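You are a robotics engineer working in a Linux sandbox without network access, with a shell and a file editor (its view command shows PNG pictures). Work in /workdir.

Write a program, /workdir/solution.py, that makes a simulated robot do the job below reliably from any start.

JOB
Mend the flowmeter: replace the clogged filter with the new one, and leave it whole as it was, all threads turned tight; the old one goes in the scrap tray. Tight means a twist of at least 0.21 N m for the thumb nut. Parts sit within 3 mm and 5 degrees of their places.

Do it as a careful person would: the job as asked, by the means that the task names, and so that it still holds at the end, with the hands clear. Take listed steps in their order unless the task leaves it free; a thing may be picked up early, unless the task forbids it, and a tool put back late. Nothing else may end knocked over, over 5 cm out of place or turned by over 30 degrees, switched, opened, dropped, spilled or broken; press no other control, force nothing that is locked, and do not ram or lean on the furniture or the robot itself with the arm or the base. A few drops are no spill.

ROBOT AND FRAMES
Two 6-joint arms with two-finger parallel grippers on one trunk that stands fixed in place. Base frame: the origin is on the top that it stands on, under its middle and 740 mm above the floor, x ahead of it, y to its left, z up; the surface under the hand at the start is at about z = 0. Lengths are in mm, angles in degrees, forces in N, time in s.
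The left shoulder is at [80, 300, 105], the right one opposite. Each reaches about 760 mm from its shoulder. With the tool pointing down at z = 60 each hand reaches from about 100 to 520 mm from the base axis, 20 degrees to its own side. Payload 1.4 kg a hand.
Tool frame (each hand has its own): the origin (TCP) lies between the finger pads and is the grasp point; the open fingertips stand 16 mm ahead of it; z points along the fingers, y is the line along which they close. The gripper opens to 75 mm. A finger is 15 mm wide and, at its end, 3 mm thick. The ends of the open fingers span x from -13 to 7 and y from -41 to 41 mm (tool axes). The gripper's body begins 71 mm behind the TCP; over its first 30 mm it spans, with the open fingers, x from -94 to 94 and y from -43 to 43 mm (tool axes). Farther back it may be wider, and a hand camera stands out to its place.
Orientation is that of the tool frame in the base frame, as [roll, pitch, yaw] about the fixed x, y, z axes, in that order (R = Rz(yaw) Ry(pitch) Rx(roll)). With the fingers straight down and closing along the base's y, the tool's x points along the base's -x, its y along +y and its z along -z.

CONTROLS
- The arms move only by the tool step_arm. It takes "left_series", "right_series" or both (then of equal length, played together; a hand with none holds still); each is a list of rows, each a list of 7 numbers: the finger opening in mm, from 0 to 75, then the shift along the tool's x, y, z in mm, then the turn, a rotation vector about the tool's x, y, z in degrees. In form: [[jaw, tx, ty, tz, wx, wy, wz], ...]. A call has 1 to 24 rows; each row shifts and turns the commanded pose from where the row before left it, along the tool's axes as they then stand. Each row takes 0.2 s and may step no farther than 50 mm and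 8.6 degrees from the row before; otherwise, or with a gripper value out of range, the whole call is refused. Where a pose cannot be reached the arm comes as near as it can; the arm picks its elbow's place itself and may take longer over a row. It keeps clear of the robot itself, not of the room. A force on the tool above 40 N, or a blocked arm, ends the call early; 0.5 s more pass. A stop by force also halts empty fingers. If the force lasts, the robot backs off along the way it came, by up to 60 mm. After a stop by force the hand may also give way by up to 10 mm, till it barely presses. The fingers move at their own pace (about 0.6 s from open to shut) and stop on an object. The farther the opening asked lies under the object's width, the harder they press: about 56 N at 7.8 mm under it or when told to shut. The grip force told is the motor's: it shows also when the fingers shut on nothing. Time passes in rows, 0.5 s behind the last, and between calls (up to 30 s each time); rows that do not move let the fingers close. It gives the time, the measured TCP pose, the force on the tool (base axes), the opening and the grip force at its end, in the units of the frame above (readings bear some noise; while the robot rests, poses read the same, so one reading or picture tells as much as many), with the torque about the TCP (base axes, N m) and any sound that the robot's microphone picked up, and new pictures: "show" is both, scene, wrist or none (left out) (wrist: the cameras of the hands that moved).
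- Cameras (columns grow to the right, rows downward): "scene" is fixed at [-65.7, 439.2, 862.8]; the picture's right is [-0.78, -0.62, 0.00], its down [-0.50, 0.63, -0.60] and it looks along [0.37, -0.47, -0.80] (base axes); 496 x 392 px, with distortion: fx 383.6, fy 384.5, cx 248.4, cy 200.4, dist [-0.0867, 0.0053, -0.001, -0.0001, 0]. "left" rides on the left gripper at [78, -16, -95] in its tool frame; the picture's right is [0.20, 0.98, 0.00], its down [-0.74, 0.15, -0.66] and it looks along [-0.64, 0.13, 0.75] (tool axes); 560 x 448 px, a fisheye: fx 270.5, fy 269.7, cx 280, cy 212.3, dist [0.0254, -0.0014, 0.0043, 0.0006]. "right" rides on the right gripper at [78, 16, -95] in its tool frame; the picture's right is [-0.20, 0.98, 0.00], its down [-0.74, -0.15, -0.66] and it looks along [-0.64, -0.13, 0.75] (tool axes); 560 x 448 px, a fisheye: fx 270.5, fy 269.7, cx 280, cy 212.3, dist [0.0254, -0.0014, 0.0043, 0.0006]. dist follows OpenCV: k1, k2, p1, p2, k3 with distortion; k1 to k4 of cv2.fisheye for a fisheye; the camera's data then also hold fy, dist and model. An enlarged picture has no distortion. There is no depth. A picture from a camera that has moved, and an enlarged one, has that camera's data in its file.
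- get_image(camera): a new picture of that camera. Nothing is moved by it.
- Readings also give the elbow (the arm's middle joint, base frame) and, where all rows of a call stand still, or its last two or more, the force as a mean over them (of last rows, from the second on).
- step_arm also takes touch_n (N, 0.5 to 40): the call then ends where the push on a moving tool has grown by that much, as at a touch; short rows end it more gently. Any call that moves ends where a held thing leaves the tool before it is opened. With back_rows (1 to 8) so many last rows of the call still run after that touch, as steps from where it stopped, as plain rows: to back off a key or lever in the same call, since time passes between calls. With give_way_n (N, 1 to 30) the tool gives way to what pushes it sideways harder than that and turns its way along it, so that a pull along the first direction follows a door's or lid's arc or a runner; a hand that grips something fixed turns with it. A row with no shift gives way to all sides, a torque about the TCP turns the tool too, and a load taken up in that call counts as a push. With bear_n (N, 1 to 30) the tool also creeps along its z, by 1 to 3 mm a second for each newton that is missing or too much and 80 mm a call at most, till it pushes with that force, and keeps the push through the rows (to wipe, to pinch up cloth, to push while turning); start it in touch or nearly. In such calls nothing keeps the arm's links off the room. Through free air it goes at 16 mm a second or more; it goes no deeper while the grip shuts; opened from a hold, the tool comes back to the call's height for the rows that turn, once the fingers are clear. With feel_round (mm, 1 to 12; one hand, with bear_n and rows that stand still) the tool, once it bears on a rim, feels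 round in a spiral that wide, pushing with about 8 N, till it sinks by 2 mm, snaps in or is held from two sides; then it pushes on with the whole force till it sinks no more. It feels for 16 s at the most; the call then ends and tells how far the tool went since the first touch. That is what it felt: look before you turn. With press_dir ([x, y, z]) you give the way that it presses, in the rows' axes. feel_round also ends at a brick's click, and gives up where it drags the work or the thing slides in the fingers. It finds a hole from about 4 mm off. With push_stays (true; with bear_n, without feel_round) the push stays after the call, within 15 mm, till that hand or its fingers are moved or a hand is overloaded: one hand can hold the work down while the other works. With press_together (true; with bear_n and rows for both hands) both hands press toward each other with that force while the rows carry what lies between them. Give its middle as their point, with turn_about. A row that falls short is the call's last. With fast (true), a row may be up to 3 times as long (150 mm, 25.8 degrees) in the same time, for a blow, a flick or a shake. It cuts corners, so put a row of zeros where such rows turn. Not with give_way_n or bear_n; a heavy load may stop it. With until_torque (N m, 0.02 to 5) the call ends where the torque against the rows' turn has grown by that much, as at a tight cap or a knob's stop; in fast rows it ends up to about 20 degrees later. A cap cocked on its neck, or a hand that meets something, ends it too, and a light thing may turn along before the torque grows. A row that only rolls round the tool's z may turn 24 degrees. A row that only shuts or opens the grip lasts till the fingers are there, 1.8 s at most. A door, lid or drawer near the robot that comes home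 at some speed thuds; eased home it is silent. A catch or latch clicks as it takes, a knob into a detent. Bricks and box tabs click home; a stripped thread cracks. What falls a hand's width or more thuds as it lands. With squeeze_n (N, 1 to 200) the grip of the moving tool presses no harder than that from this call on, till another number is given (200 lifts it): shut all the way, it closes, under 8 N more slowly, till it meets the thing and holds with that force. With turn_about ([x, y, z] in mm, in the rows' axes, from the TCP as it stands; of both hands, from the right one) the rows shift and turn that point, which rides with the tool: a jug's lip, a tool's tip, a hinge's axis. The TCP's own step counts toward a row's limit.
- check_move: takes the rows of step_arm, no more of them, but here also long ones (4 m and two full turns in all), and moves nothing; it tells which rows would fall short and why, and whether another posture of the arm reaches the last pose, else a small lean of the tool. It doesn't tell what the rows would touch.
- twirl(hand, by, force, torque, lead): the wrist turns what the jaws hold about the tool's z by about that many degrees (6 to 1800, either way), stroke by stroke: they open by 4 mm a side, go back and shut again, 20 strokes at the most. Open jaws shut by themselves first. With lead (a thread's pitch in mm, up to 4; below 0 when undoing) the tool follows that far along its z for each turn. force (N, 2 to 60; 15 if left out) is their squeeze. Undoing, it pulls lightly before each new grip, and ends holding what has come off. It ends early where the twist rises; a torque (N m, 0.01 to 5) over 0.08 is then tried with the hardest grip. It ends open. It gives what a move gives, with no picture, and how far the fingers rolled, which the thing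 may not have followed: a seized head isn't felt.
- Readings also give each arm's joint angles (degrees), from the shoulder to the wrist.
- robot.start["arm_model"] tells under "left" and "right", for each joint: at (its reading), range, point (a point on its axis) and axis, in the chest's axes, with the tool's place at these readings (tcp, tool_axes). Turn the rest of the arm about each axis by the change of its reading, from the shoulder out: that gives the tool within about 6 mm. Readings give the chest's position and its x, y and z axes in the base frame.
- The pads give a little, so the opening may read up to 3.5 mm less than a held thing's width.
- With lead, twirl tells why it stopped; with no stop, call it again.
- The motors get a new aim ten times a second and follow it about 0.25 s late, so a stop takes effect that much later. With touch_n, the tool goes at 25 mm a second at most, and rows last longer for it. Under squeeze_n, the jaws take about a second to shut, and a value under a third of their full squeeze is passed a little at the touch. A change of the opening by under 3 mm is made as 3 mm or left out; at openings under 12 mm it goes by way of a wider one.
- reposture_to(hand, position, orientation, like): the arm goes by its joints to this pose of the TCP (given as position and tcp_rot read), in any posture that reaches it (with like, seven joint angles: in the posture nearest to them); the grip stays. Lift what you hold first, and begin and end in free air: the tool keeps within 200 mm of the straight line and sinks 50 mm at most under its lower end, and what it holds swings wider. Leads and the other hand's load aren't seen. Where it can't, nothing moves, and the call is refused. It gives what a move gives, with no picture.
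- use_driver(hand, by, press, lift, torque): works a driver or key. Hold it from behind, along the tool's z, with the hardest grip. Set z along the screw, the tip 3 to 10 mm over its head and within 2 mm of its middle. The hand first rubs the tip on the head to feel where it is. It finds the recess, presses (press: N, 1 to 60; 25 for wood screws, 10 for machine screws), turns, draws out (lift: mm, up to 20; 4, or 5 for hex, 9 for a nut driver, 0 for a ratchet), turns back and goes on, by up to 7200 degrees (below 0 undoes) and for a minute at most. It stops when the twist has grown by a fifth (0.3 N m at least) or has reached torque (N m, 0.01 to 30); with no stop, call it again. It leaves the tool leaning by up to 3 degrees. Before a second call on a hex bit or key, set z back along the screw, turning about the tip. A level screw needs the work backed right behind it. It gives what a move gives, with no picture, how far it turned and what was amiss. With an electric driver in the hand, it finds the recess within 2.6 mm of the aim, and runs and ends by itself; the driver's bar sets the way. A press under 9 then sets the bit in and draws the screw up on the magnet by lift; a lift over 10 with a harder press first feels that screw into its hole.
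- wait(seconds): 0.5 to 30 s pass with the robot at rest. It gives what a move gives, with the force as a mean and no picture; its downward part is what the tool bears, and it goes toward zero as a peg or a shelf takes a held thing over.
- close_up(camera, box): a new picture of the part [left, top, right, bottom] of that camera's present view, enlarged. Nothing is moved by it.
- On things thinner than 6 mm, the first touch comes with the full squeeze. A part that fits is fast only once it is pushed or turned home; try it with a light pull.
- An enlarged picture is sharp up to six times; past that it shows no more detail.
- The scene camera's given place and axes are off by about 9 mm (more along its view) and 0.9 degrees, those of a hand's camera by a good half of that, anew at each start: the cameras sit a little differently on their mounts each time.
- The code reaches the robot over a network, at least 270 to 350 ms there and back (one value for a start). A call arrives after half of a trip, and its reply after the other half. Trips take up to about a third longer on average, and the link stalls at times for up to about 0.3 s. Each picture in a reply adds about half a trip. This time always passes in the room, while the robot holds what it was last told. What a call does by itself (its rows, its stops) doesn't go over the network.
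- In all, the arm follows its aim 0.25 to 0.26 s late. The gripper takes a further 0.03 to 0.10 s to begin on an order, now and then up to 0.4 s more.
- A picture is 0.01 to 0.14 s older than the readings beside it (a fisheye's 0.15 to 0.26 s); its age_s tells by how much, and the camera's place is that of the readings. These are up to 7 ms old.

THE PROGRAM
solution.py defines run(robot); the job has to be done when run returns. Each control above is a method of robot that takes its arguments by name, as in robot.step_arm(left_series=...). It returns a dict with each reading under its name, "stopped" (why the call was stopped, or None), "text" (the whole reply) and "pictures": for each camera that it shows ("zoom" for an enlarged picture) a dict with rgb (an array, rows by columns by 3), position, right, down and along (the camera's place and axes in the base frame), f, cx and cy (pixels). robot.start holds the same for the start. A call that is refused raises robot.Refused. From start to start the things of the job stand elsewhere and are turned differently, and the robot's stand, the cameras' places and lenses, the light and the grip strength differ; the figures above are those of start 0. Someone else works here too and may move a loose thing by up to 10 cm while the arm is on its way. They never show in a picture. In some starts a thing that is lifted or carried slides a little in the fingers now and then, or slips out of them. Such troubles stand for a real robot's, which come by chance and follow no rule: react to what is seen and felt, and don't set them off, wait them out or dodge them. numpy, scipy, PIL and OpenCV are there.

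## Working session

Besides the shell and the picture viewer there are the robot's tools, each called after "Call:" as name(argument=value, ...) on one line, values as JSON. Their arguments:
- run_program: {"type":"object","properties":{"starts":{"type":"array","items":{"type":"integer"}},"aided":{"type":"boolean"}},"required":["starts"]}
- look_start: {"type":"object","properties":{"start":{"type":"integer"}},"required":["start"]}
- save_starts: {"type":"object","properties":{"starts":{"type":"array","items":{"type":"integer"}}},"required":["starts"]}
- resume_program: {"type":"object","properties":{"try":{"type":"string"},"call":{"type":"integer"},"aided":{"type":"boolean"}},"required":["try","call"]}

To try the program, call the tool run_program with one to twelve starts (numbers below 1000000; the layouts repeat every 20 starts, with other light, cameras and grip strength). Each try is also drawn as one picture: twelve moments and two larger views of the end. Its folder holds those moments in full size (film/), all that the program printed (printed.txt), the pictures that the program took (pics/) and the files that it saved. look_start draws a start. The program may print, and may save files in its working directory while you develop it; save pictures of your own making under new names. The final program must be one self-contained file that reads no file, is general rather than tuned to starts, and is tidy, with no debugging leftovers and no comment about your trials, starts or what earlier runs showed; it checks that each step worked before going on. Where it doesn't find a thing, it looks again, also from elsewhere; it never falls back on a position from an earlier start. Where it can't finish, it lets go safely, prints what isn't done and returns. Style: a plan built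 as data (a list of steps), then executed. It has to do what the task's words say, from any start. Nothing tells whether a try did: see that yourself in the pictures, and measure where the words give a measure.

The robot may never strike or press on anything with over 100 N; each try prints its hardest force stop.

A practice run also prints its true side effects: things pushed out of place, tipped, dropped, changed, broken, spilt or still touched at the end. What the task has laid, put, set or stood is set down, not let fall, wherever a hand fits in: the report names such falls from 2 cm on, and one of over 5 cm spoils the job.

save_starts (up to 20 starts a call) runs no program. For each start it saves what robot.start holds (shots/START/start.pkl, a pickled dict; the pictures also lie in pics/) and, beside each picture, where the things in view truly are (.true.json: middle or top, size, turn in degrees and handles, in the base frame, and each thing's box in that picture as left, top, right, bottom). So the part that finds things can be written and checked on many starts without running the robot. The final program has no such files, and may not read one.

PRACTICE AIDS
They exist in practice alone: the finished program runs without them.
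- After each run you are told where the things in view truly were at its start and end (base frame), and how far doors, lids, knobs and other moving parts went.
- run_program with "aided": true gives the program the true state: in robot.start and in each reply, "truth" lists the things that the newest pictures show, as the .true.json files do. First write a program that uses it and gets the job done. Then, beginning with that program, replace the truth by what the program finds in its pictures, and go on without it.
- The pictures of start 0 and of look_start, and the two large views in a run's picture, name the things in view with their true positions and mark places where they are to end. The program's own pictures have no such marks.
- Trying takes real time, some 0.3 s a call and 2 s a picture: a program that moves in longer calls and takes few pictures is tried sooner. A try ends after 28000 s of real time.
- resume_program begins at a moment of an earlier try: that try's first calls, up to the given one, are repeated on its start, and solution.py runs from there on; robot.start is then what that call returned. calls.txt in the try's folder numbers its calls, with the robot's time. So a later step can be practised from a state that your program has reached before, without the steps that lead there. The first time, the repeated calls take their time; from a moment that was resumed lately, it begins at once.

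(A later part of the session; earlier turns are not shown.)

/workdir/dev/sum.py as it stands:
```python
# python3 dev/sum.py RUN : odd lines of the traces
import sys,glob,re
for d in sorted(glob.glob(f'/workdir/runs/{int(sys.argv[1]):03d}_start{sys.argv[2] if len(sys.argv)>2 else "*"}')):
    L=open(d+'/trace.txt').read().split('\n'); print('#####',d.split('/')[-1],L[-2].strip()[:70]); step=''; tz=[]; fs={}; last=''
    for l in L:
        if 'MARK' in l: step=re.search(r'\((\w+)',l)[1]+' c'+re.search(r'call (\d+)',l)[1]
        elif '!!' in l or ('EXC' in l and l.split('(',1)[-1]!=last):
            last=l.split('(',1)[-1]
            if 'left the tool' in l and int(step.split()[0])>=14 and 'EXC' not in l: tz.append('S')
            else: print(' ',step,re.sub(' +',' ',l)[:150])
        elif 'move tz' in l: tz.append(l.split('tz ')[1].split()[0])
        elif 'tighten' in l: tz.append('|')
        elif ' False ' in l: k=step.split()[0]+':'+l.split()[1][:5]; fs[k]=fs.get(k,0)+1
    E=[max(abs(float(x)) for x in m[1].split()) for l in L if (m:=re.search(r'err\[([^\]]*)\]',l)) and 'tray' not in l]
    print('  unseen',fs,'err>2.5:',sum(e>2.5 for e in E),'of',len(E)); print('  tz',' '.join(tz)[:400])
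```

Call:
run_program(starts=[40,41,42,43,44,45,46,47,48,49,50,51], aided=true)

```text
start 40: the program ran to its end; ended at 1996 s after 1072 calls; force stops 0; side effects: none; picture: runs/033_start40/film.png
truly, at the start (base frame, mm): new filter middle [159.0, 197.0, 14.0], turned -121.0 degrees; flow straightener middle [310.0, 50.0, 91.0], turned -90.0 degrees; inlet nozzle middle [327.0, 50.0, 93.0], turned -90.0 degrees; thumb nut middle [378.0, 50.0, 70.0], turned -90.0 degrees; thumb nut middle [276.0, 109.0, 70.0], turned -90.0 degrees; thumb nut middle [276.0, -9.0, 70.0], turned -90.0 degrees; scrap top [337.0, -289.0, 4.0], turned -111.0 degrees; scrap tray middle [337.0, -289.0, 20.0], turned -111.0 degrees; calculator middle [640.0, -290.0, 10.0], turned -84.0 degrees; notebook middle [590.0, -480.0, 7.0], turned -104.0 degrees; carton middle [630.0, 520.0, 40.0], turned -85.0 degrees; leaflet middle [637.0, 52.0, 133.0], turned -91.0 degrees
truly, at the end (base frame, mm): flow straightener middle [310.0, 49.0, 91.0], turned -90.0 degrees; inlet nozzle middle [327.0, 49.0, 93.0], turned -90.0 degrees; thumb nut middle [378.0, 50.0, 70.0], turned -172.0 degrees; thumb nut middle [276.0, 109.0, 70.0], turned 30.0 degrees; thumb nut middle [276.0, -9.0, 70.0], turned 23.0 degrees; clogged filter middle [334.0, -285.0, 18.0], turned -143.0 degrees; scrap top [337.0, -289.0, 4.0], turned -111.0 degrees; scrap tray middle [337.0, -289.0, 20.0], turned -111.0 degrees; notebook middle [590.0, -480.0, 7.0], turned -104.0 degrees
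Trouble: the inlet nozzle does not come off
Trouble: the inlet nozzle does not go down to its place
done t=1995

start 41: the program ran to its end; ended at 1612 s after 853 calls; force stops 0; side effects: none; picture: runs/033_start41/film.png
truly, at the start (base frame, mm): new filter middle [253.0, 562.0, 14.0], turned -53.0 degrees; flow straightener middle [360.0, 250.0, 91.0], turned -90.0 degrees; inlet nozzle middle [377.0, 250.0, 93.0], turned -90.0 degrees; thumb nut middle [428.0, 250.0, 70.0], turned -90.0 degrees; thumb nut middle [326.0, 309.0, 70.0], turned -90.0 degrees; thumb nut middle [326.0, 191.0, 70.0], turned -90.0 degrees; scrap top [284.0, 5.0, 4.0], turned -59.0 degrees; leaflet middle [603.0, 262.0, 133.0], turned -92.0 degrees; notebook middle [640.0, -280.0, 7.0], turned -104.0 degrees; scrap tray middle [284.0, 5.0, 20.0], turned -59.0 degrees; calculator middle [690.0, -90.0, 10.0], turned -84.0 degrees
truly, at the end (base frame, mm): inlet nozzle middle [377.0, 250.0, 93.0], turned -90.0 degrees; thumb nut middle [428.0, 250.0, 70.0], turned 104.0 degrees; thumb nut middle [326.0, 309.0, 70.0], turned 81.0 degrees; thumb nut middle [326.0, 191.0, 70.0], turned 74.0 degrees; clogged filter middle [286.0, 3.0, 18.0], turned -133.0 degrees
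done t=1612

start 42: the program ran to its end; ended at 1758 s after 937 calls; force stops 0; side effects: none; picture: runs/033_start42/film.png
truly, at the start (base frame, mm): new filter middle [211.0, 176.0, 14.0], turned 159.0 degrees; flow straightener middle [360.0, 100.0, 91.0], turned -90.0 degrees; inlet nozzle middle [377.0, 100.0, 93.0], turned -90.0 degrees; thumb nut middle [428.0, 100.0, 70.0], turned -90.0 degrees; thumb nut middle [326.0, 159.0, 70.0], turned -90.0 degrees; thumb nut middle [326.0, 41.0, 70.0], turned -90.0 degrees; scrap top [321.0, -175.0, 4.0], turned -78.0 degrees; scrap tray middle [321.0, -175.0, 20.0], turned -78.0 degrees; leaflet middle [641.0, 191.0, 133.0], turned -87.0 degrees; notebook middle [640.0, -430.0, 7.0], turned -104.0 degrees; calculator middle [690.0, -240.0, 10.0], turned -84.0 degrees; carton middle [680.0, 570.0, 40.0], turned -85.0 degrees
truly, at the end (base frame, mm): flow straightener middle [360.0, 100.0, 91.0], turned -90.0 degrees; inlet nozzle middle [377.0, 101.0, 93.0], turned -90.0 degrees; thumb nut middle [428.0, 100.0, 70.0], turned 81.0 degrees; thumb nut middle [326.0, 159.0, 70.0], turned -141.0 degrees; thumb nut middle [326.0, 41.0, 70.0], turned -139.0 degrees; clogged filter middle [321.0, -176.0, 18.0], turned -118.0 degrees; scrap top [321.0, -175.0, 4.0], turned -78.0 degrees; scrap tray middle [321.0, -175.0, 20.0], turned -78.0 degrees
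done t=1758

start 43: the program ran to its end; ended at 1722 s after 905 calls; force stops 0; side effects: none; picture: runs/033_start43/film.png
truly, at the start (base frame, mm): new filter middle [381.0, 320.0, 14.0], turned 166.0 degrees; flow straightener middle [360.0, 150.0, 91.0], turned -90.0 degrees; inlet nozzle middle [377.0, 150.0, 93.0], turned -90.0 degrees; thumb nut middle [428.0, 150.0, 70.0], turned -90.0 degrees; thumb nut middle [326.0, 209.0, 70.0], turned -90.0 degrees; thumb nut middle [326.0, 91.0, 70.0], turned -90.0 degrees; leaflet middle [615.0, 150.0, 133.0], turned -106.0 degrees; scrap tray middle [256.0, -110.0, 20.0], turned -128.0 degrees; notebook middle [640.0, -380.0, 7.0], turned -104.0 degrees; calculator middle [690.0, -190.0, 10.0], turned -84.0 degrees; carton middle [680.0, 620.0, 40.0], turned -85.0 degrees
truly, at the end (base frame, mm): inlet nozzle middle [376.0, 149.0, 93.0], turned -90.0 degrees; thumb nut middle [428.0, 150.0, 70.0], turned 122.0 degrees; thumb nut middle [326.0, 209.0, 70.0], turned 160.0 degrees; thumb nut middle [326.0, 91.0, 70.0], turned 101.0 degrees; clogged filter middle [259.0, -114.0, 18.0], turned -128.0 degrees; scrap tray middle [256.0, -110.0, 20.0], turned -128.0 degrees
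Trouble: the thumb nut 1 slipped from the fingers
done t=1722

start 44: the program ran to its end; ended at 1702 s after 908 calls; force stops 0; side effects: none; picture: runs/033_start44/film.png
truly, at the start (base frame, mm): new filter middle [354.0, 286.0, 14.0], turned 35.0 degrees; flow straightener middle [360.0, 100.0, 91.0], turned -90.0 degrees; inlet nozzle middle [377.0, 100.0, 93.0], turned -90.0 degrees; thumb nut middle [428.0, 100.0, 70.0], turned -90.0 degrees; thumb nut middle [326.0, 159.0, 70.0], turned -90.0 degrees; thumb nut middle [326.0, 41.0, 70.0], turned -90.0 degrees; scrap top [342.0, -217.0, 4.0], turned -62.0 degrees; scrap tray middle [342.0, -217.0, 20.0], turned -62.0 degrees; notebook middle [640.0, -430.0, 7.0], turned -104.0 degrees; leaflet middle [628.0, 79.0, 133.0], turned -91.0 degrees; calculator middle [690.0, -240.0, 10.0], turned -84.0 degrees; carton middle [680.0, 570.0, 40.0], turned -85.0 degrees
truly, at the end (base frame, mm): flow straightener middle [361.0, 101.0, 91.0], turned -88.0 degrees; inlet nozzle middle [378.0, 100.0, 93.0], turned -90.0 degrees; thumb nut middle [428.0, 100.0, 70.0], turned 115.0 degrees; thumb nut middle [326.0, 159.0, 70.0], turned 38.0 degrees; thumb nut middle [326.0, 41.0, 70.0], turned -155.0 degrees; clogged filter middle [342.0, -220.0, 18.0], turned -126.0 degrees; scrap top [342.0, -217.0, 4.0], turned -62.0 degrees; scrap tray middle [342.0, -217.0, 20.0], turned -62.0 degrees
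done t=1702

start 45: the program ran to its end; ended at 1722 s after 974 calls; force stops 0; side effects: none; picture: runs/033_start45/film.png
truly, at the start (base frame, mm): new filter middle [320.0, 380.0, 14.0], turned -163.0 degrees; flow straightener middle [260.0, 150.0, 91.0], turned -90.0 degrees; inlet nozzle middle [277.0, 150.0, 93.0], turned -90.0 degrees; thumb nut middle [328.0, 150.0, 70.0], turned -90.0 degrees; thumb nut middle [226.0, 209.0, 70.0], turned -90.0 degrees; thumb nut middle [226.0, 91.0, 70.0], turned -90.0 degrees; scrap top [168.0, -100.0, 4.0], turned -113.0 degrees; notebook middle [540.0, -380.0, 7.0], turned -104.0 degrees; leaflet middle [536.0, 126.0, 133.0], turned -92.0 degrees; calculator middle [590.0, -190.0, 10.0], turned -84.0 degrees; scrap tray middle [168.0, -100.0, 20.0], turned -113.0 degrees; carton middle [580.0, 620.0, 40.0], turned -85.0 degrees
truly, at the end (base frame, mm): flow straightener middle [259.0, 149.0, 91.0], turned -88.0 degrees; inlet nozzle middle [277.0, 150.0, 93.0], turned -90.0 degrees; thumb nut middle [328.0, 150.0, 70.0], turned 101.0 degrees; thumb nut middle [226.0, 209.0, 70.0], turned -149.0 degrees; thumb nut middle [226.0, 91.0, 70.0], turned 171.0 degrees; clogged filter middle [168.0, -105.0, 18.0], turned -128.0 degrees; scrap top [168.0, -100.0, 4.0], turned -113.0 degrees; notebook middle [540.0, -380.0, 7.0], turned -104.0 degrees; scrap tray middle [168.0, -100.0, 20.0], turned -113.0 degrees
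done t=1722

start 46: the program ran to its end; ended at 1633 s after 867 calls; force stops 0; side effects: none; picture: runs/033_start46/film.png
truly, at the start (base frame, mm): new filter middle [257.0, 270.0, 14.0], turned -72.0 degrees; flow straightener middle [360.0, 100.0, 91.0], turned -90.0 degrees; inlet nozzle middle [377.0, 100.0, 93.0], turned -90.0 degrees; thumb nut middle [428.0, 100.0, 70.0], turned -90.0 degrees; thumb nut middle [326.0, 159.0, 70.0], turned -90.0 degrees; thumb nut middle [326.0, 41.0, 70.0], turned -90.0 degrees; scrap top [301.0, -199.0, 4.0], turned -113.0 degrees; scrap tray middle [301.0, -199.0, 20.0], turned -113.0 degrees; notebook middle [640.0, -430.0, 7.0], turned -104.0 degrees; leaflet middle [648.0, 98.0, 133.0], turned -79.0 degrees; calculator middle [690.0, -240.0, 10.0], turned -84.0 degrees; carton middle [680.0, 570.0, 40.0], turned -85.0 degrees
truly, at the end (base frame, mm): flow straightener middle [360.0, 99.0, 91.0], turned -90.0 degrees; inlet nozzle middle [378.0, 100.0, 93.0], turned -90.0 degrees; thumb nut middle [428.0, 100.0, 70.0], turned -148.0 degrees; thumb nut middle [326.0, 159.0, 70.0], turned 44.0 degrees; thumb nut middle [326.0, 41.0, 70.0], turned -145.0 degrees; clogged filter middle [306.0, -201.0, 18.0], turned -120.0 degrees; scrap top [301.0, -199.0, 4.0], turned -113.0 degrees; scrap tray middle [301.0, -199.0, 20.0], turned -113.0 degrees
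done t=1633

start 47: the program ran to its end; ended at 2094 s after 1166 calls; force stops 0; side effects: none; picture: runs/033_start47/film.png
truly, at the start (base frame, mm): new filter middle [173.0, 243.0, 14.0], turned -163.0 degrees; flow straightener middle [360.0, 0.0, 91.0], turned -90.0 degrees; inlet nozzle middle [377.0, 0.0, 93.0], turned -90.0 degrees; thumb nut middle [428.0, 0.0, 70.0], turned -90.0 degrees; thumb nut middle [326.0, 59.0, 70.0], turned -90.0 degrees; thumb nut middle [326.0, -59.0, 70.0], turned -90.0 degrees; scrap top [322.0, -293.0, 4.0], turned -85.0 degrees; scrap tray middle [322.0, -293.0, 20.0], turned -85.0 degrees; leaflet middle [630.0, 101.0, 133.0], turned -72.0 degrees; calculator middle [690.0, -340.0, 10.0], turned -84.0 degrees; carton middle [680.0, 470.0, 40.0], turned -85.0 degrees; notebook middle [640.0, -530.0, 7.0], turned -104.0 degrees
truly, at the end (base frame, mm): new filter middle [360.0, 0.0, 64.0], turned 123.0 degrees; flow straightener middle [360.0, 0.0, 91.0], turned -89.0 degrees; inlet nozzle middle [377.0, -1.0, 93.0], turned -90.0 degrees; thumb nut middle [428.0, 0.0, 70.0], turned -45.0 degrees; thumb nut middle [326.0, 59.0, 70.0], turned -171.0 degrees; thumb nut middle [326.0, -59.0, 70.0], turned 61.0 degrees; clogged filter middle [324.0, -289.0, 18.0], turned -135.0 degrees; scrap top [322.0, -293.0, 4.0], turned -85.0 degrees; scrap tray middle [322.0, -293.0, 20.0], turned -85.0 degrees
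Trouble: the new filter does not go down to its place
Trouble: the inlet nozzle slipped from the fingers
done t=2094

start 48: the program ran to its end; ended at 1709 s after 877 calls; force stops 0; side effects: none; picture: runs/033_start48/film.png
truly, at the start (base frame, mm): new filter middle [402.0, 216.0, 14.0], turned 87.0 degrees; flow straightener middle [360.0, 50.0, 91.0], turned -90.0 degrees; inlet nozzle middle [377.0, 50.0, 93.0], turned -90.0 degrees; thumb nut middle [428.0, 50.0, 70.0], turned -90.0 degrees; thumb nut middle [326.0, 109.0, 70.0], turned -90.0 degrees; thumb nut middle [326.0, -9.0, 70.0], turned -90.0 degrees; scrap top [350.0, -247.0, 4.0], turned -86.0 degrees; scrap tray middle [350.0, -247.0, 20.0], turned -86.0 degrees; calculator middle [690.0, -290.0, 10.0], turned -84.0 degrees; notebook middle [640.0, -480.0, 7.0], turned -104.0 degrees; carton middle [680.0, 520.0, 40.0], turned -85.0 degrees; leaflet middle [667.0, 30.0, 133.0], turned -93.0 degrees
truly, at the end (base frame, mm): flow straightener middle [360.0, 51.0, 91.0], turned -90.0 degrees; inlet nozzle middle [377.0, 51.0, 93.0], turned -90.0 degrees; thumb nut middle [428.0, 50.0, 70.0], turned 170.0 degrees; thumb nut middle [326.0, 109.0, 70.0], turned 41.0 degrees; thumb nut middle [326.0, -9.0, 70.0], turned 58.0 degrees; clogged filter middle [355.0, -250.0, 18.0], turned -130.0 degrees; scrap top [350.0, -247.0, 4.0], turned -86.0 degrees; scrap tray middle [350.0, -247.0, 20.0], turned -86.0 degrees
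done t=1709

start 49: the program ran to its end; ended at 1949 s after 1043 calls; force stops 1, the hardest at 40 N; side effects: none; picture: runs/033_start49/film.png
truly, at the start (base frame, mm): new filter middle [215.0, 125.0, 14.0], turned 53.0 degrees; flow straightener middle [360.0, 0.0, 91.0], turned -90.0 degrees; inlet nozzle middle [377.0, 0.0, 93.0], turned -90.0 degrees; thumb nut middle [428.0, 0.0, 70.0], turned -90.0 degrees; thumb nut middle [326.0, 59.0, 70.0], turned -90.0 degrees; thumb nut middle [326.0, -59.0, 70.0], turned -90.0 degrees; scrap top [347.0, -224.0, 4.0], turned -97.0 degrees; scrap tray middle [347.0, -224.0, 20.0], turned -97.0 degrees; calculator middle [690.0, -340.0, 10.0], turned -84.0 degrees; carton middle [680.0, 470.0, 40.0], turned -85.0 degrees; leaflet middle [642.0, -33.0, 133.0], turned -93.0 degrees; notebook middle [640.0, -530.0, 7.0], turned -104.0 degrees
truly, at the end (base frame, mm): new filter middle [361.0, 0.0, 64.0], turned 23.0 degrees; flow straightener middle [361.0, 0.0, 91.0], turned -89.0 degrees; inlet nozzle middle [377.0, 0.0, 93.0], turned -90.0 degrees; thumb nut middle [428.0, 0.0, 70.0], turned -126.0 degrees; thumb nut middle [326.0, 59.0, 70.0], turned 171.0 degrees; thumb nut middle [326.0, -59.0, 70.0], turned 66.0 degrees; clogged filter middle [349.0, -231.0, 18.0], turned -124.0 degrees; scrap top [347.0, -224.0, 4.0], turned -97.0 degrees; scrap tray middle [347.0, -224.0, 20.0], turned -97.0 degrees
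Trouble: the thumb nut 1 does not come off
Trouble: the right arm was stopped: stopped in row 19 (right hand): the force on the tool passed its limit at 40 N (the readings are from after the stop); the commanded pose is now the measured one
Trouble: the clogged filter is not in the tray
Trouble: the fingers did not close on the new filter
done t=1949

start 50: the program ran to its end; ended at 1733 s after 999 calls; force stops 0; side effects: none; picture: runs/033_start50/film.png
truly, at the start (base frame, mm): new filter middle [264.0, 364.0, 14.0], turned 163.0 degrees; flow straightener middle [260.0, 150.0, 91.0], turned -90.0 degrees; inlet nozzle middle [277.0, 150.0, 93.0], turned -90.0 degrees; thumb nut middle [328.0, 150.0, 70.0], turned -90.0 degrees; thumb nut middle [226.0, 209.0, 70.0], turned -90.0 degrees; thumb nut middle [226.0, 91.0, 70.0], turned -90.0 degrees; scrap top [265.0, -160.0, 4.0], turned -92.0 degrees; notebook middle [540.0, -380.0, 7.0], turned -104.0 degrees; scrap tray middle [265.0, -160.0, 20.0], turned -92.0 degrees; leaflet middle [561.0, 113.0, 133.0], turned -96.0 degrees; calculator middle [590.0, -190.0, 10.0], turned -84.0 degrees; carton middle [580.0, 620.0, 40.0], turned -85.0 degrees
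truly, at the end (base frame, mm): flow straightener middle [259.0, 150.0, 91.0], turned -90.0 degrees; inlet nozzle middle [276.0, 150.0, 93.0], turned -90.0 degrees; thumb nut middle [328.0, 150.0, 70.0], turned 106.0 degrees; thumb nut middle [226.0, 209.0, 70.0], turned -51.0 degrees; thumb nut middle [226.0, 91.0, 70.0], turned 166.0 degrees; scrap tray middle [265.0, -160.0, 20.0], turned -92.0 degrees; notebook middle [540.0, -380.0, 7.0], turned -104.0 degrees; carton middle [580.0, 620.0, 40.0], turned -85.0 degrees
done t=1733

start 51: the program ran to its end; ended at 1773 s after 1017 calls; force stops 0; side effects: none; picture: runs/033_start51/film.png
truly, at the start (base frame, mm): new filter middle [194.0, 522.0, 14.0], turned 78.0 degrees; flow straightener middle [259.0, 250.0, 91.0], turned -89.0 degrees; inlet nozzle middle [276.0, 250.0, 93.0], turned -90.0 degrees; thumb nut middle [328.0, 250.0, 70.0], turned -90.0 degrees; thumb nut middle [226.0, 309.0, 70.0], turned -90.0 degrees; thumb nut middle [226.0, 191.0, 70.0], turned -90.0 degrees; leaflet middle [505.0, 349.0, 133.0], turned -98.0 degrees; notebook middle [540.0, -280.0, 7.0], turned -104.0 degrees; calculator middle [590.0, -90.0, 10.0], turned -84.0 degrees; scrap tray middle [171.0, -30.0, 20.0], turned -126.0 degrees
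truly, at the end (base frame, mm): flow straightener middle [261.0, 250.0, 91.0], turned -87.0 degrees; inlet nozzle middle [278.0, 250.0, 93.0], turned -90.0 degrees; thumb nut middle [328.0, 250.0, 70.0], turned 27.0 degrees; thumb nut middle [226.0, 309.0, 70.0], turned -150.0 degrees; thumb nut middle [226.0, 191.0, 70.0], turned 3.0 degrees; clogged filter middle [172.0, -34.0, 18.0], turned -147.0 degrees; scrap top [171.0, -30.0, 4.0], turned -126.0 degrees; leaflet middle [505.0, 349.0, 133.0], turned -98.0 degrees
done t=1772
```

```bash
cd /workdir; python3 dev/sum.py 33 | cut -c1-330
```

```text
##### 033_start40 1995.4  == MARK (None, 'end') call 1072 rt 1794
  13 c601 1148.2 EXC take Failed('the inlet nozzle does not come off')
  13 c601 1288.5 EXC put Failed('the inlet nozzle does not go down to its place')
  unseen {'4:sight': 8, '8:sight': 2, '11:sight': 2, '12:sight': 1} err>2.5: 3 of 110
  tz | 0.03 0.42 0.58 S | 0.05 0.46 0.34 0.68 S | 0.01 0.05 0.18 0.56
##### 033_start41 1612.3  == MARK (None, 'end') call 853 rt 1526
  unseen {'4:sight': 2, '8:sight': 1, '11:sight': 2} err>2.5: 1 of 90
  tz S | 0.01 0.19 0.06 0.19 0.59 S | -0.01 0.14 0.35 0.52 | 0.01 0.15 0.07 -0.13 0.5 0.79
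##### 033_start42 1757.8  == MARK (None, 'end') call 937 rt 1619
  unseen {'4:sight': 3, '5:sight': 4, '8:sight': 1, '10:sight': 7, '11:sight': 2} err>2.5: 2 of 90
  tz S | -0.02 0.39 0.44 0.26 -0.1 0.09 0.24 0.54 | 0.0 0.55 S | 0.01 0.23 0.33 0.58
##### 033_start43 1721.6  == MARK (None, 'end') call 905 rt 1597
  5 c48  197.0 !! step_arm stopped in row 6 (left hand): the held thing left the tool; the commanded pose is now the measured one ["left joints allow a turn a
  14 c591 1086.7 EXC move Lost('the thumb nut 1 slipped from the fingers')
  unseen {'3:sight': 3, '8:sight': 1, '11:sight': 1, '14:sight': 1} err>2.5: 2 of 96
  tz S S | 0.0 0.7 | 0.04 0.08 0.17 0.37 0.53 0.63 | 0.0 0.21 0.15 0.09 0.19 0.39 0.7
##### 033_start44 1701.6  == MARK (None, 'end') call 908 rt 1567
  unseen {'8:sight': 2, '10:sight': 7, '11:sight': 2, '11:look_': 2} err>2.5: 2 of 90
  tz S | 0.04 0.45 0.79 S | 0.07 0.33 0.4 0.56 0.66 S | 0.02 0.26 0.2 0.05 0.23 0.37 0.76
##### 033_start45 1721.8  == MARK (None, 'end') call 974 rt 1578
  unseen {'8:sight': 2, '11:sight': 1} err>2.5: 4 of 90
  tz S | 0.08 0.11 0.16 0.34 0.54 0.6 | 0.01 0.05 0.23 0.4 0.77 S | -0.01 -0.07 0.22 0.65
##### 033_start46 1632.9  == MARK (None, 'end') call 867 rt 1497
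  unseen {'8:sight': 2, '10:sight': 1, '11:sight': 2} err>2.5: 4 of 90
  tz S | 0.01 0.49 0.41 0.34 | 0.07 0.53 0.76 S | 0.05 0.05 0.51 0.47 0.7
##### 033_start47 2094.1  == MARK (None, 'end') call 1166 rt 1870
  11 c524 1152.5 EXC put Failed('the new filter does not go down to its place')
  13 c783 1365.0 !! step_arm stopped in row 5 (right hand): the held thing left the tool; the commanded pose is now the measured one ["right joints allow a turn
  13 c783 1365.0 EXC move Lost('the inlet nozzle slipped from the fingers')
  unseen {'3:sight': 21, '8:sight': 2, '10:sight': 2, '11:sight': 9} err>2.5: 5 of 113
  tz | 0.01 0.46 0.64 | 0.02 0.71 S | 0.02 0.54
##### 033_start48 1709.2  == MARK (None, 'end') call 877 rt 1531
  unseen {'8:sight': 1, '11:sight': 1} err>2.5: 4 of 90
  tz | 0.05 0.27 0.18 -0.03 0.13 0.69 S | 0.03 0.47 0.54 0.54 S | 0.01 0.51 0.56
##### 033_start49 1948.8  == MARK (None, 'end') call 1043 rt 1736
  5 c46  336.6 EXC take Failed('the thumb nut 1 does not come off')
  7 c289  680.7 !! step_arm stopped in row 19 (right hand): the force on the tool passed its limit at 40 N (the readings are from after the stop); the commande
  7 c289  680.7 EXC spin Failed('the right arm was stopped: stopped in row 19 (right hand): the force on the tool passed its limit at 40 N (the readings are fr
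  11 c572 1133.4 EXC take Failed('the fingers did not close on the new filter')
  unseen {'4:sight': 1, '8:sight': 2, '11:sight': 4} err>2.5: 3 of 101
  tz | 0.02 0.75 S | 0.02 0.02 0.29 0.36 0.6 S | -0.01 0.67
##### 033_start50 1733.2  == MARK (None, 'end') call 999 rt 1578
  unseen {'3:sight': 7, '4:sight': 2, '8:sight': 2, '11:sight': 2} err>2.5: 2 of 91
  tz S | 0.03 0.15 0.1 0.14 0.57 | 0.04 0.53 0.65 S | 0.03 0.04 0.52 0.5 0.52
##### 033_start51 1772.5  == MARK (None, 'end') call 1017 rt 1586
  unseen {'1:spot_': 8, '10:sight': 4, '11:sight': 1, '12:sight': 1} err>2.5: 1 of 85
  tz S | 0.02 0.16 0.45 0.56 | 0.05 0.03 0.22 0.37 0.51 0.55 0.61 S | 0.04 0.44 0.57
```

View /workdir/runs/033_start49/film.png

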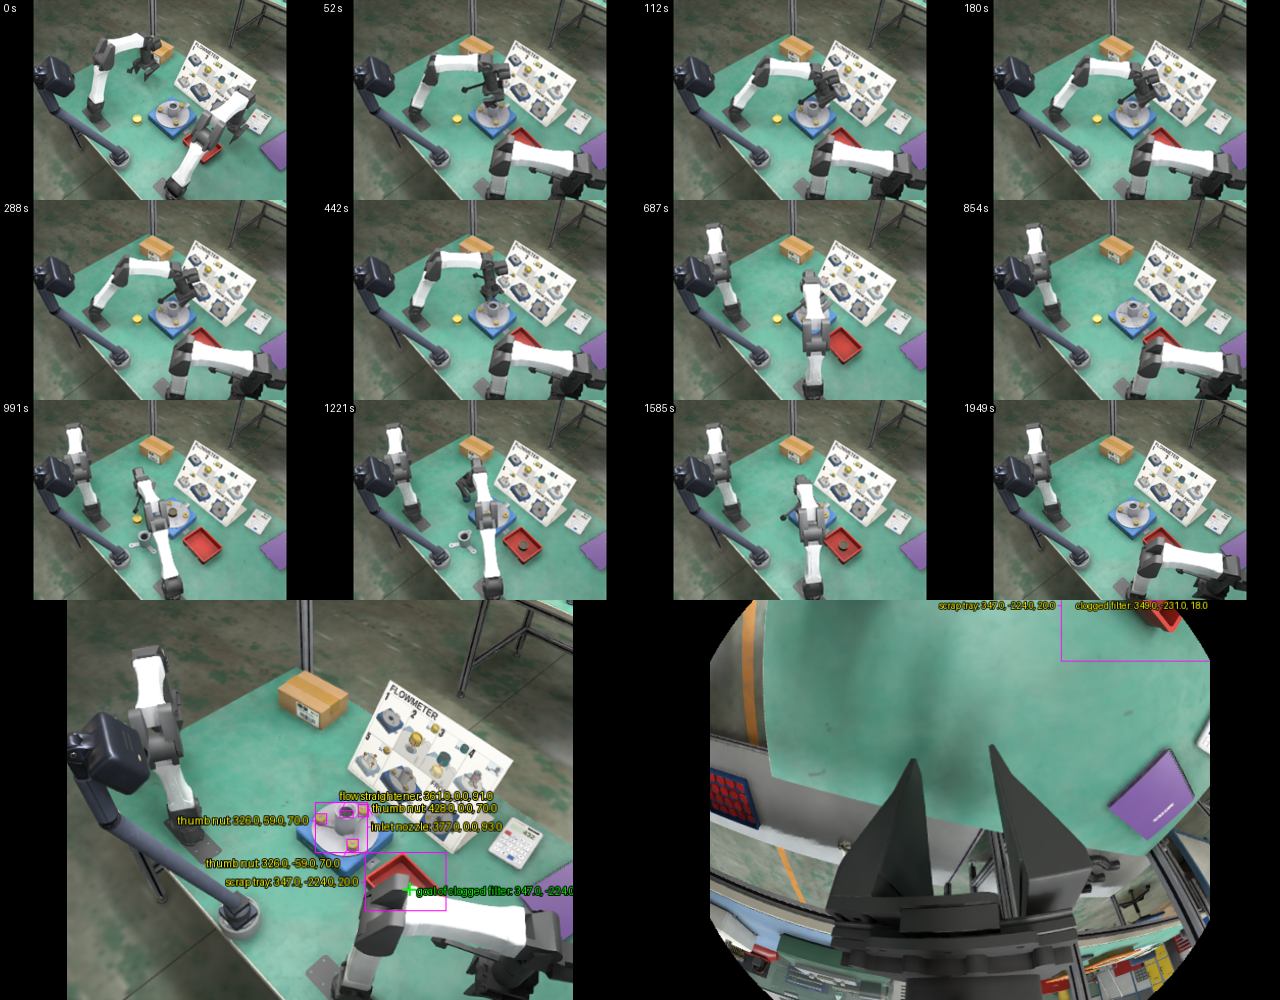

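```bash
cd /workdir; f=runs/033_start49/trace.txt; show(){ n=$(grep -n "$2" $1 | head -1 | cut -d: -f1); sed -n "$((n-$3)),$((n+$4))p" $1 | grep -v "allows\|use$" | cut -c1-175; echo ------; }; show $f "does not come off" 26 14; show $f "passed its limit" 14 14; show $f "did not close" 10 22
```

```text
  85.5   best left [ 20.  -27.3  17.7]
  89.5   grip (38,) 38.0 0.0
  92.5   travel left [ 68.    0.  100.9] off [ 0.2  3.1 -3.8] lag [ 0.1  0.3 -0.7  0.4 -0.1  0.1]
  93.9   look_at_meter True #41 share 0.85 n 143 [-0.  -0.3 -0.3 -0.  -0.   0.1]
  99.4   ease_down [68.   0.  68.9] off [ 0.6  0.  -0.4]
  99.4  spin thumb nut 1
 307.6  let_go thumb nut 1
 308.7   grip (40,) 39.8 0.0
 310.0  locate thumb nut 1
 310.0   best left [-20]
 314.1   travel left [ 68.    0.  115.8] off [-0.7 -0.9 -1.7] lag [ 0.3 -0.6  1.5 -1.3  0.2  0.2]
 315.5   look_at_meter True #42 share 0.95 n 192 [ 0.1  0.   0.3 -0.  -0.   0.1]
 315.5   sight thumb nut 1 left True #43 share 0.85 n 128 P0 [67.9 -0.  69.7] 0.0 err[-0.1 -0.  -0.4] yaw -5.0 tilt 0
 315.5  stand_up thumb nut 1
 315.5  take thumb nut 1
 315.5   best left [  20.   -27.6 -104. ]
 319.3   grip (40,) 39.8 0.2
 323.3   travel left [ 67.9  -0.  102.5] off [ 0.7 -0.7  3. ] lag [ 0.3 -0.1  1.7 -1.2  0.1  0.1]
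 324.8   look_at_meter True #44 share 0.84 n 124 [0.2 0.7 0.5 0.  0.1 0. ]
 324.8   sight thumb nut 1 left True #45 share 1.00 n 46 P0 [67.3 -0.4 70. ] 0.0 err[-0.7 -0.4 -0.1] yaw -5.0 tilt 0
 331.8   ease_down [67.3 -0.4 76.5] off [0.5 0.5 1.1]
 333.9   grip (0, 20) 25.6 16.2
 335.3   slide [67.3 -0.4 87.5] off [ 0.6 -0.5 -9.5] F [-1.8, 1.6, -4.8]
 336.6   slide [67.3 -0.4 76.5] off [ 0.7 -0.6  1.4] F [2.6, -1.9, 4.5]
 336.6   EXC take Failed('the thumb nut 1 does not come off')
 336.6  recover
 337.6   grip (37.6,) 37.6 0.2
 340.2   synchronise [-0.   0.5 -0.3  0.1  0.   0.1]
 341.6   grip (75,) 74.6 0.1
 341.6  locate thumb nut 1
 341.6   best left [0]
 344.6   travel left [ 67.3  -0.4 115.8] off [ 0.9 -0.2 -4.5] lag [ 0.  -0.1  0.1 -0.2  0.2  0.1]
 346.1   look_at_meter True #46 share 0.90 n 161 [ 0.4 -0.7  0.6  0.  -0.  -0. ]
 346.1   sight thumb nut 1 left True #47 share 0.97 n 92 P0 [68.4  0.1 69.9] 0.0 err[ 0.4  0.1 -0.2] yaw -5.0 tilt 0
 346.1  take_stance thumb nut 1
 346.1   best left [ 20.  -22.5  17.5]
 349.8   grip (38,) 37.6 0.1
------
 635.6    travel right [-50.5 -48.5 175. ] off [7.  6.1 3.9] lag [-0.   0.4 -0.4  1.5 -0.  -0.1]
 637.1    look_at_meter True #76 share 0.94 n 177 [-19.1 -17.6  14.2   2.2   5.7  -1.3]
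 641.8    travel right [ 15.9 -57.9 165. ] off [ 5.1  6.1 -3.2] lag [-0.1 -0.1 -0.1  2.1 -0.1 -0.1]
 643.3    look_at_meter True #77 share 0.94 n 227 [-0.4 -0.3  0.2 -0.1 -0.2  0.1]
 651.0    travel right [-58.   15.4 165. ] off [ 5.7  3.1 -1.4] lag [ 0.  -0.4  0.2  2.6 -0.1  0.1]
 652.5    look_at_meter True #78 share 0.96 n 201 [-0.5  0.4  0.4  0.1 -0.2 -0. ]
 656.9    travel right [-21.3 -21.1 150. ] off [5.2 8.3 3.7] lag [-0.  -0.5  0.8  3.3  0.1  0. ]
 658.3    look_at_meter True #79 share 0.88 n 194 [ 0.5  1.4  0.2 -0.1 -0.  -0. ]
 658.3   best right [ 25.  -21.6 138.4]
 661.5   grip (38,) 38.0 0.1
 666.0   travel right [-34.  -58.9 100.8] off [ -9.8 -11.5  -1.1] lag [-0.  -0.5  0.8  1.5  0.1  0.1]
 667.5   look_at_meter True #80 share 0.86 n 230 [-0.1  0.   2.7  0.4  0.4 -0.1]
 675.4   ease_down [-34.  -58.9  68.8] off [-6.9 -7.3  8.7]
 675.4  spin thumb nut 3
 680.7   !! step_arm stopped in row 19 (right hand): the force on the tool passed its limit at 40 N (the readings are from after the stop); the commanded pose is now the measu
 680.7   EXC spin Failed('the right arm was stopped: stopped in row 19 (right hand): the force on the tool passed its limit at 40 N (the readings are from after the stop); the
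 680.7  recover
 683.3   synchronise [ 0.  -0.2 -0.3  0.3 -0.  -0.1]
 684.6   grip (75,) 74.9 0.1
 684.6  locate thumb nut 3
 684.6   best right [-20]
 689.3   travel right [-34.  -58.9 108.6] off [1.2 0.2 2.6] lag [ 0.  -0.1  0.2 -0.2 -0.1 -0.1]
 690.8   look_at_meter True #81 share 0.90 n 273 [ 0.5  0.1 -0.1 -0.1  0.1 -0.2]
 690.8   sight thumb nut 3 right True #82 share 0.77 n 127 P0 [-34.  -58.8  62.2] -0.0 err[0.  0.2 0.1] yaw 0.0 tilt 0
 690.8  take_stance thumb nut 3
 690.8   best right [ 25.  -21.3 138.7]
 694.7   grip (38,) 38.0 0.1
------
1113.5   sight new filter right True #150 share 0.92 n 214 P0 [-143.4  126.     0.8] 0.0 err[1.6 1.  0.4] yaw 143.0 tilt 0
1113.5  stand_up new filter
1113.5  take new filter
1113.5   best right [ 5.  72.4 46.8]
1118.1   grip (60,) 60.0 0.1
1120.9   travel right [-143.4  126.    45. ] off [-2.1  0.7 -0.3] lag [ 0.1  0.4 -0.4  0.4  0.   0. ]
1122.4   sight new filter right True #151 share 0.93 n 229 P0 [-142.2  126.4    0.4] 0.0 err[ 2.8  1.4 -0. ] yaw 143.0 tilt 0
1128.9   ease_down [-142.2  126.4   10.9] off [ 0.4  0.4 -1.2]
1133.4   grip (0, 20) 0.0 0.0
1133.4   EXC take Failed('the fingers did not close on the new filter')
1133.4  recover
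1135.9   synchronise [-0.   0.4 -0.2  0.5  0.1  0.1]
1137.4   grip (75,) 74.7 0.1
1137.4  lies_at thumb nut 1
1138.8   sight thumb nut 1 right True #152 share 0.80 n 64 P0 [36.4 60.1 56.3] -76.7 err[1.4 1.1 0.2] yaw -7.0 tilt 0
1138.8  lies_at thumb nut 2
1138.8   sight thumb nut 2 right False #153 share 0.70 n 19 P0
1138.8   locate thumb nut 2
1138.8    best right [-20]
1145.3    travel right [-68.1   0.3 101.6] off [-3.3  2.5  1.8] lag [-0.2 -0.  -0.3  0.1  0.2 -0.1]
1146.8    look_at_meter True #154 share 0.94 n 170 [ 0.2 -0.3  0.3  0.2  0.   0.1]
1146.8    sight thumb nut 2 right True #155 share 0.89 n 155 P0 [-67.7   0.3  55.7] 50.2 err[ 0.3  0.3 -0.4] yaw 191.0 tilt 0
1146.8  lies_at thumb nut 3
1146.8   look_at_meter True #156 share 0.94 n 171 [ 0.1  0.3 -0.  -0.   0.  -0. ]
1146.8   sight thumb nut 3 right True #157 share 0.85 n 92 P0 [ 36.3 -59.3  55.9] -81.7 err[ 0.3 -0.3 -0.2] yaw 89.0 tilt 0
1146.8  locate new filter
1146.8   best right [-40]
1153.5   travel right [-142.2  126.4   57.6] off [ 2.6 -0.1  4.1] lag [-0.   0.2 -0.2  0.   0.2  0.1]
1155.0   sight new filter right False #158 share 0.03 n 8 P0
1155.0   spot new filter
------
```

```bash
cd /workdir; f=runs/033_start49/trace.txt; awk '/MARK \(10/{f=1} /MARK \(11/{f=0} f' $f | grep -v "allows\|use$\|travel\|look_at" | tail -32 | cut -c1-175
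```

```text
1032.7   ease_down [ 0.6  0.4 61.4] off [ 1.9 -0.1  1.2]
1034.6   grip (0, 20) 47.0 16.0
1036.0   slide [ 0.6  0.4 72.4] off [ 0.5  1.9 -0.4] F [1.4, 1.6, -0.7]
1037.0   slide [ 0.6  0.4 76.4] off [ 0.2  0.7 -0.1] F [-1.0, -2.0, -0.3]
1038.1   slide [ 0.6  0.4 80.3] off [0.5 0.1 0.3] F [-2.3, -1.6, -2.3]
1038.1  locate scrap tray
1038.1   best right [-40]
1045.6   sight scrap tray right True #134 share 0.61 n 134 P0 [ -12.3 -231.4   -8.8] -97.3 err[ 0.7 -7.4 -8.8] yaw -7.0 tilt 0
1045.6  put
1045.6   check_hold True #135 share 0.94 n 238 [ -27.2 -233.6  105.8] lean 5.6 yaw -73.4 hold [ 1.8  0.3 26.7] err[-2.1 -0.6 -0.6] yaw -73.0 tilt 6
1051.4   check_hold True #136 share 0.82 n 206 [ -18.3 -236.1   22.7] lean 0.5 yaw -34.0 hold [ 0.7  0.  27.5] err[-1.3  1.  -1.7] yaw -34.0 tilt 1
1058.8   ease_down [ -13.1 -231.6   19.5] off [-0.1  0.8 -0.7]
1060.3   slide [ -13.1 -231.6   12.5] off [-0.  1.  2.] F [0.7, -0.2, 1.1]
1061.8   slide [ -13.1 -231.6    9.4] off [0.1 1.2 4.7] F [0.2, 0.1, 4.2]
1062.9   slide [ -13.1 -231.6   13.1] off [-0.3  1.1  1.6] F [2.0, 0.0, 0.0]
1062.9   let_go clogged filter
1064.2    grip (60,) 60.0 0.0
1065.7  locate scrap tray
1065.7   best right [0]
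1070.0   sight scrap tray right True #137 share 0.63 n 155 P0 [ -11.9 -228.    -9.1] -97.0 err[ 1.1 -4.  -9.1] yaw -7.0 tilt 0
1070.0  locate clogged filter
1070.0   best right [-20]
1075.2   sight clogged filter right True #138 share 0.76 n 212 P0 [ -12.3 -230.5    3.3] -33.5 err[-1.3  0.5 -1.1] yaw -34.0 tilt 0
1075.2  recover
1078.5   synchronise [ 0.3 -0.3  0.   0.3  0.5  0.1]
1079.8   grip (75,) 75.0 0.0
1079.8  locate scrap tray
1079.8   best right [-40]
1084.7   sight scrap tray right True #139 share 0.75 n 169 P0 [ -13.8 -230.6   -7.9] -97.1 err[-0.8 -6.6 -7.9] yaw -7.0 tilt 0
1084.7  locate clogged filter
1084.7   best right [-40]
1089.8   sight clogged filter right True #140 share 0.80 n 221 P0 [ -12.3 -230.8    3.3] -33.5 err[-1.3  0.2 -1.1] yaw -34.0 tilt 0
```

```bash
cd /workdir; show(){ n=$(grep -n "$2" $1 | head -1 | cut -d: -f1); sed -n "$((n-$3)),$((n+$4))p" $1 | grep -v "allows\|use$" | cut -c1-175; echo ------; }; f=runs/033_start40/trace.txt; show $f "does not come off" 9 1; show $f "does not go down" 46 22
```

```text
1128.4   best right [45.  52.3 15.1]
1131.2   grip (70,) 70.4 0.1
1133.8   travel right [ -0.3 230.8  91.6] off [-1.1 -1.   2.9] lag [ 0.2  1.  -1.4  0.8  0.  -0.1]
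1135.4   sight inlet nozzle right True #262 share 0.74 n 179 P0 [ -0.2 231.6   0.7] 38.1 err[0.2 1.1 0.7] yaw 38.0 tilt 0
1143.7   ease_down [ -0.2 231.6  45.7] off [-0.9 -0.3 -2.7]
1145.2   grip (0, 45) 56.3 45.1
1146.9   slide [ -0.2 231.6  56.7] off [ -1.8  -5.3 -11.3] F [-1.4, -1.0, -0.7]
1148.2   slide [ -0.2 231.6  45.7] off [-0.8 -2.  -2.6] F [0.1, 0.8, 0.1]
1148.2   EXC take Failed('the inlet nozzle does not come off')
1148.2  recover
------
1212.7   slide [ -0.2  -0.1 128.3] off [-0.4 -0.2  2. ] F [-0.5, -0.3, -1.6]
1214.0   slide [ -0.2  -0.1 123.3] off [-0.5 -0.4  2.3] F [0.5, -0.1, -1.2]
1215.3   slide [ -0.2  -0.1 118.6] off [-0.6 -0.2  3. ] F [0.4, 0.8, -1.1]
1216.6   slide [ -0.2  -0.1 114.6] off [-0.2  0.1  3.6] F [0.4, 0.5, -1.5]
1217.9   slide [ -0.2  -0.1 111.2] off [0.  0.3 5.3] F [-0.1, 0.3, -1.4]
1221.7   slide [ -0.2  -0.1 174.7] off [-0.   0.4  2.8] F [0.4, -1.5, -3.3]
1223.2   look_at_meter True #276 share 1.00 n 56 [ 0.   0.2 -0.   0.   0.   0.1]
1223.2   check_hold True #277 share 0.86 n 197 [  0.3   1.3 133.9] lean 0.8 yaw 0.0 hold [32.3 -0.3 47.1] err[ 0.1 -0.2 -1. ] yaw 0.0 tilt 1
1228.2   ease_down [ -0.3  -0.  155.7] off [ 0.3 -0.7 -1. ]
1229.7   slide [ -0.3  -0.  148.7] off [-0.4 -0.4  2.5] F [-0.9, -0.1, -0.9]
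1231.0   slide [ -0.3  -0.  144.2] off [-0.   0.5  2.6] F [-0.1, -1.0, -3.2]
1232.4   slide [ -0.3  -0.  139.8] off [ 0.  -0.1  2.9] F [0.1, 0.6, -1.2]
1233.7   slide [ -0.3  -0.  135.7] off [-0.1 -0.2  2.2] F [0.2, 0.6, -1.6]
1235.0   slide [ -0.3  -0.  130.9] off [ 0.  -0.4  2. ] F [0.5, 1.2, -1.5]
1236.4   slide [ -0.3  -0.  125.9] off [-0.4 -0.1  3. ] F [1.1, -0.2, -0.8]
1237.8   slide [ -0.3  -0.  121.9] off [-0.1  0.1  4.4] F [-0.6, 0.8, -1.6]
1239.0   slide [ -0.3  -0.  119.3] off [-0.   0.5  4.8] F [-0.1, 0.9, -2.4]
1240.0   slide [ -0.3  -0.  117.1] off [-0.2  0.3  4. ] F [-0.3, -0.4, -1.5]
1241.2   slide [ -0.3  -0.  114.1] off [-0.6  0.1  3.9] F [-0.4, 0.2, -0.8]
1242.5   slide [ -0.3  -0.  111. ] off [-0.2  0.1  4.7] F [0.1, -0.3, -2.6]
1243.7   slide [ -0.3  -0.  108.7] off [ 1.1 -0.2  4.3] F [0.1, 0.5, 0.6]
1244.7   slide [ -0.3  -0.  106. ] off [-0.8  0.9  4.3] F [0.6, 0.4, 0.0]
1245.9   slide [ -0.3  -0.  103.3] off [0.1 0.3 4.9] F [0.6, -0.8, -1.0]
1247.0   slide [ -0.3  -0.  101.2] off [-0.7  0.6  5.2] F [1.5, 2.0, -0.9]
1251.1   slide [ -0.3  -0.  174.7] off [-1.5  1.1  3.4] F [-0.8, -4.1, -5.4]
1252.6   look_at_meter True #278 share 0.98 n 56 [-0.4 -0.6 -0.1 -0.1 -0.1 -0. ]
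1252.6   check_hold True #279 share 0.87 n 201 [ -0.9   1.5 134.9] lean 0.9 yaw 0.0 hold [32.2 -0.2 47.1] err[-1.1  1.  -0.1] yaw 0.0 tilt 1
1257.7   ease_down [  0.5   0.7 155.7] off [ 0.1 -0.7 -0. ]
1259.2   slide [  0.5   0.7 148.7] off [ 0.4 -0.1  1.2] F [-0.2, 2.2, -0.8]
1260.5   slide [  0.5   0.7 142.8] off [ 0.  -0.6  0.6] F [1.2, 1.6, -1.0]
1261.9   slide [  0.5   0.7 136.5] off [-0.3  0.1  2.7] F [-1.0, -0.6, -2.8]
1263.2   slide [  0.5   0.7 132.1] off [0.5 0.  3.3] F [0.0, 0.8, -1.2]
1264.5   slide [  0.5   0.7 128.4] off [0.5 0.1 3.6] F [0.1, 1.3, -1.3]
1265.8   slide [  0.5   0.7 125. ] off [0.6 0.  4. ] F [-0.2, -1.2, -1.5]
1267.2   slide [  0.5   0.7 122. ] off [-0.   0.3  5.1] F [0.8, 1.9, 1.1]
1270.3   slide [  0.5   0.7 174.7] off [-1.1  0.8  3. ] F [0.7, -1.2, -3.2]
1271.7   look_at_meter True #280 share 1.00 n 55 [-0.1 -0.1  0.1  0.   0.  -0. ]
1271.7   check_hold True #281 share 0.86 n 198 [  0.2   2.1 134.1] lean 0.7 yaw 1.5 hold [32.2 -0.3 47.1] err[-1.   0.2 -0.8] yaw 2.0 tilt 1
1276.8   ease_down [ -1.1  -0.8 155.7] off [ 0.2 -0.3  1.3]
1278.3   slide [ -1.1  -0.8 148.7] off [0.3 0.8 0.3] F [-1.4, -2.7, -4.0]
1279.9   slide [ -1.1  -0.8 142. ] off [-0.9  0.8  1. ] F [0.5, 0.3, -3.0]
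1281.2   slide [ -1.1  -0.8 136. ] off [-0.5  1.3  1.9] F [-0.9, -0.5, -1.2]
1282.5   slide [ -1.1  -0.8 130.9] off [0.1 0.3 0.8] F [1.0, 3.4, -0.6]
1284.0   slide [ -1.1  -0.8 124.8] off [-0.6  1.2  1.5] F [0.3, 1.8, 0.8]
1285.2   slide [ -1.1  -0.8 119.2] off [0.3 1.7 5.8] F [1.3, 0.4, -0.4]
1288.5   slide [ -1.1  -0.8 174.7] off [-0.7  1.4  2.4] F [0.2, -0.7, -3.9]
1288.5   EXC put Failed('the inlet nozzle does not go down to its place')
1288.5  recover
1288.5   put
1290.0    check_hold True #282 share 0.87 n 202 [ -1.3   1.4 133.6] lean 0.7 yaw -1.5 hold [32.3 -0.3 46.9] err[-1.4  0.5 -0.3] yaw -1.0 tilt 1
1294.9    travel right [ -1.  229.4  61.3] off [ 0.6 -0.7  3.5] lag [ 0.  -1.  -0.3 -1.7  0.3  0. ]
1296.4    check_hold True #283 share 0.81 n 191 [ -0.2 228.9  21.1] lean 0.2 yaw 37.8 hold [32.4 -0.3 46.9] err[0.1 0.3 1.2] yaw 38.0 tilt 0
1300.7    ease_down [ -1.  229.4  48.4] off [-0.2  0.5  1.1]
1302.1    slide [ -1.  229.4  41.4] off [1.  1.2 3.9] F [0.3, 0.4, 0.5]
1303.3    slide [ -1.  229.4  40.2] off [1.2 1.1 5.4] F [0.2, 2.5, -0.1]
1304.4    slide [ -1.  229.4  44.6] off [2.1 0.5 1.5] F [1.6, 3.9, -1.7]
1304.4    let_go inlet nozzle
1305.8     grip (70,) 70.4 0.0
1307.5  locate flow straightener
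1307.5   best right [0]
1311.2   travel right [  0.2  -0.5 137.4] off [0.8 3.4 1.7] lag [-0.2 -0.7  0.5 -0.3 -0.2 -0.3]
1312.7   look_at_meter True #284 share 0.98 n 129 [-0.   0.3 -0.  -0.  -0.  -0. ]
1312.7   sight flow straightener right True #285 share 0.93 n 297 P0 [-0.1  0.2 73.4] 0.1 err[ 0.9  0.2 -0.6] yaw 0.0 tilt 0
1312.7  stand_up flow straightener
1312.7  lies_at thumb nut 1
1312.7   look_at_meter True #286 share 0.98 n 127 [-0.   0.1  0.  -0.  -0.  -0. ]
1312.7   sight thumb nut 1 right True #287 share 0.91 n 64 P0 [34.4 58.8 56.7] 59.2 err[-0.6 -1.2  0.6] yaw -10.0 tilt 0
1312.7  lies_at thumb nut 2
------
```

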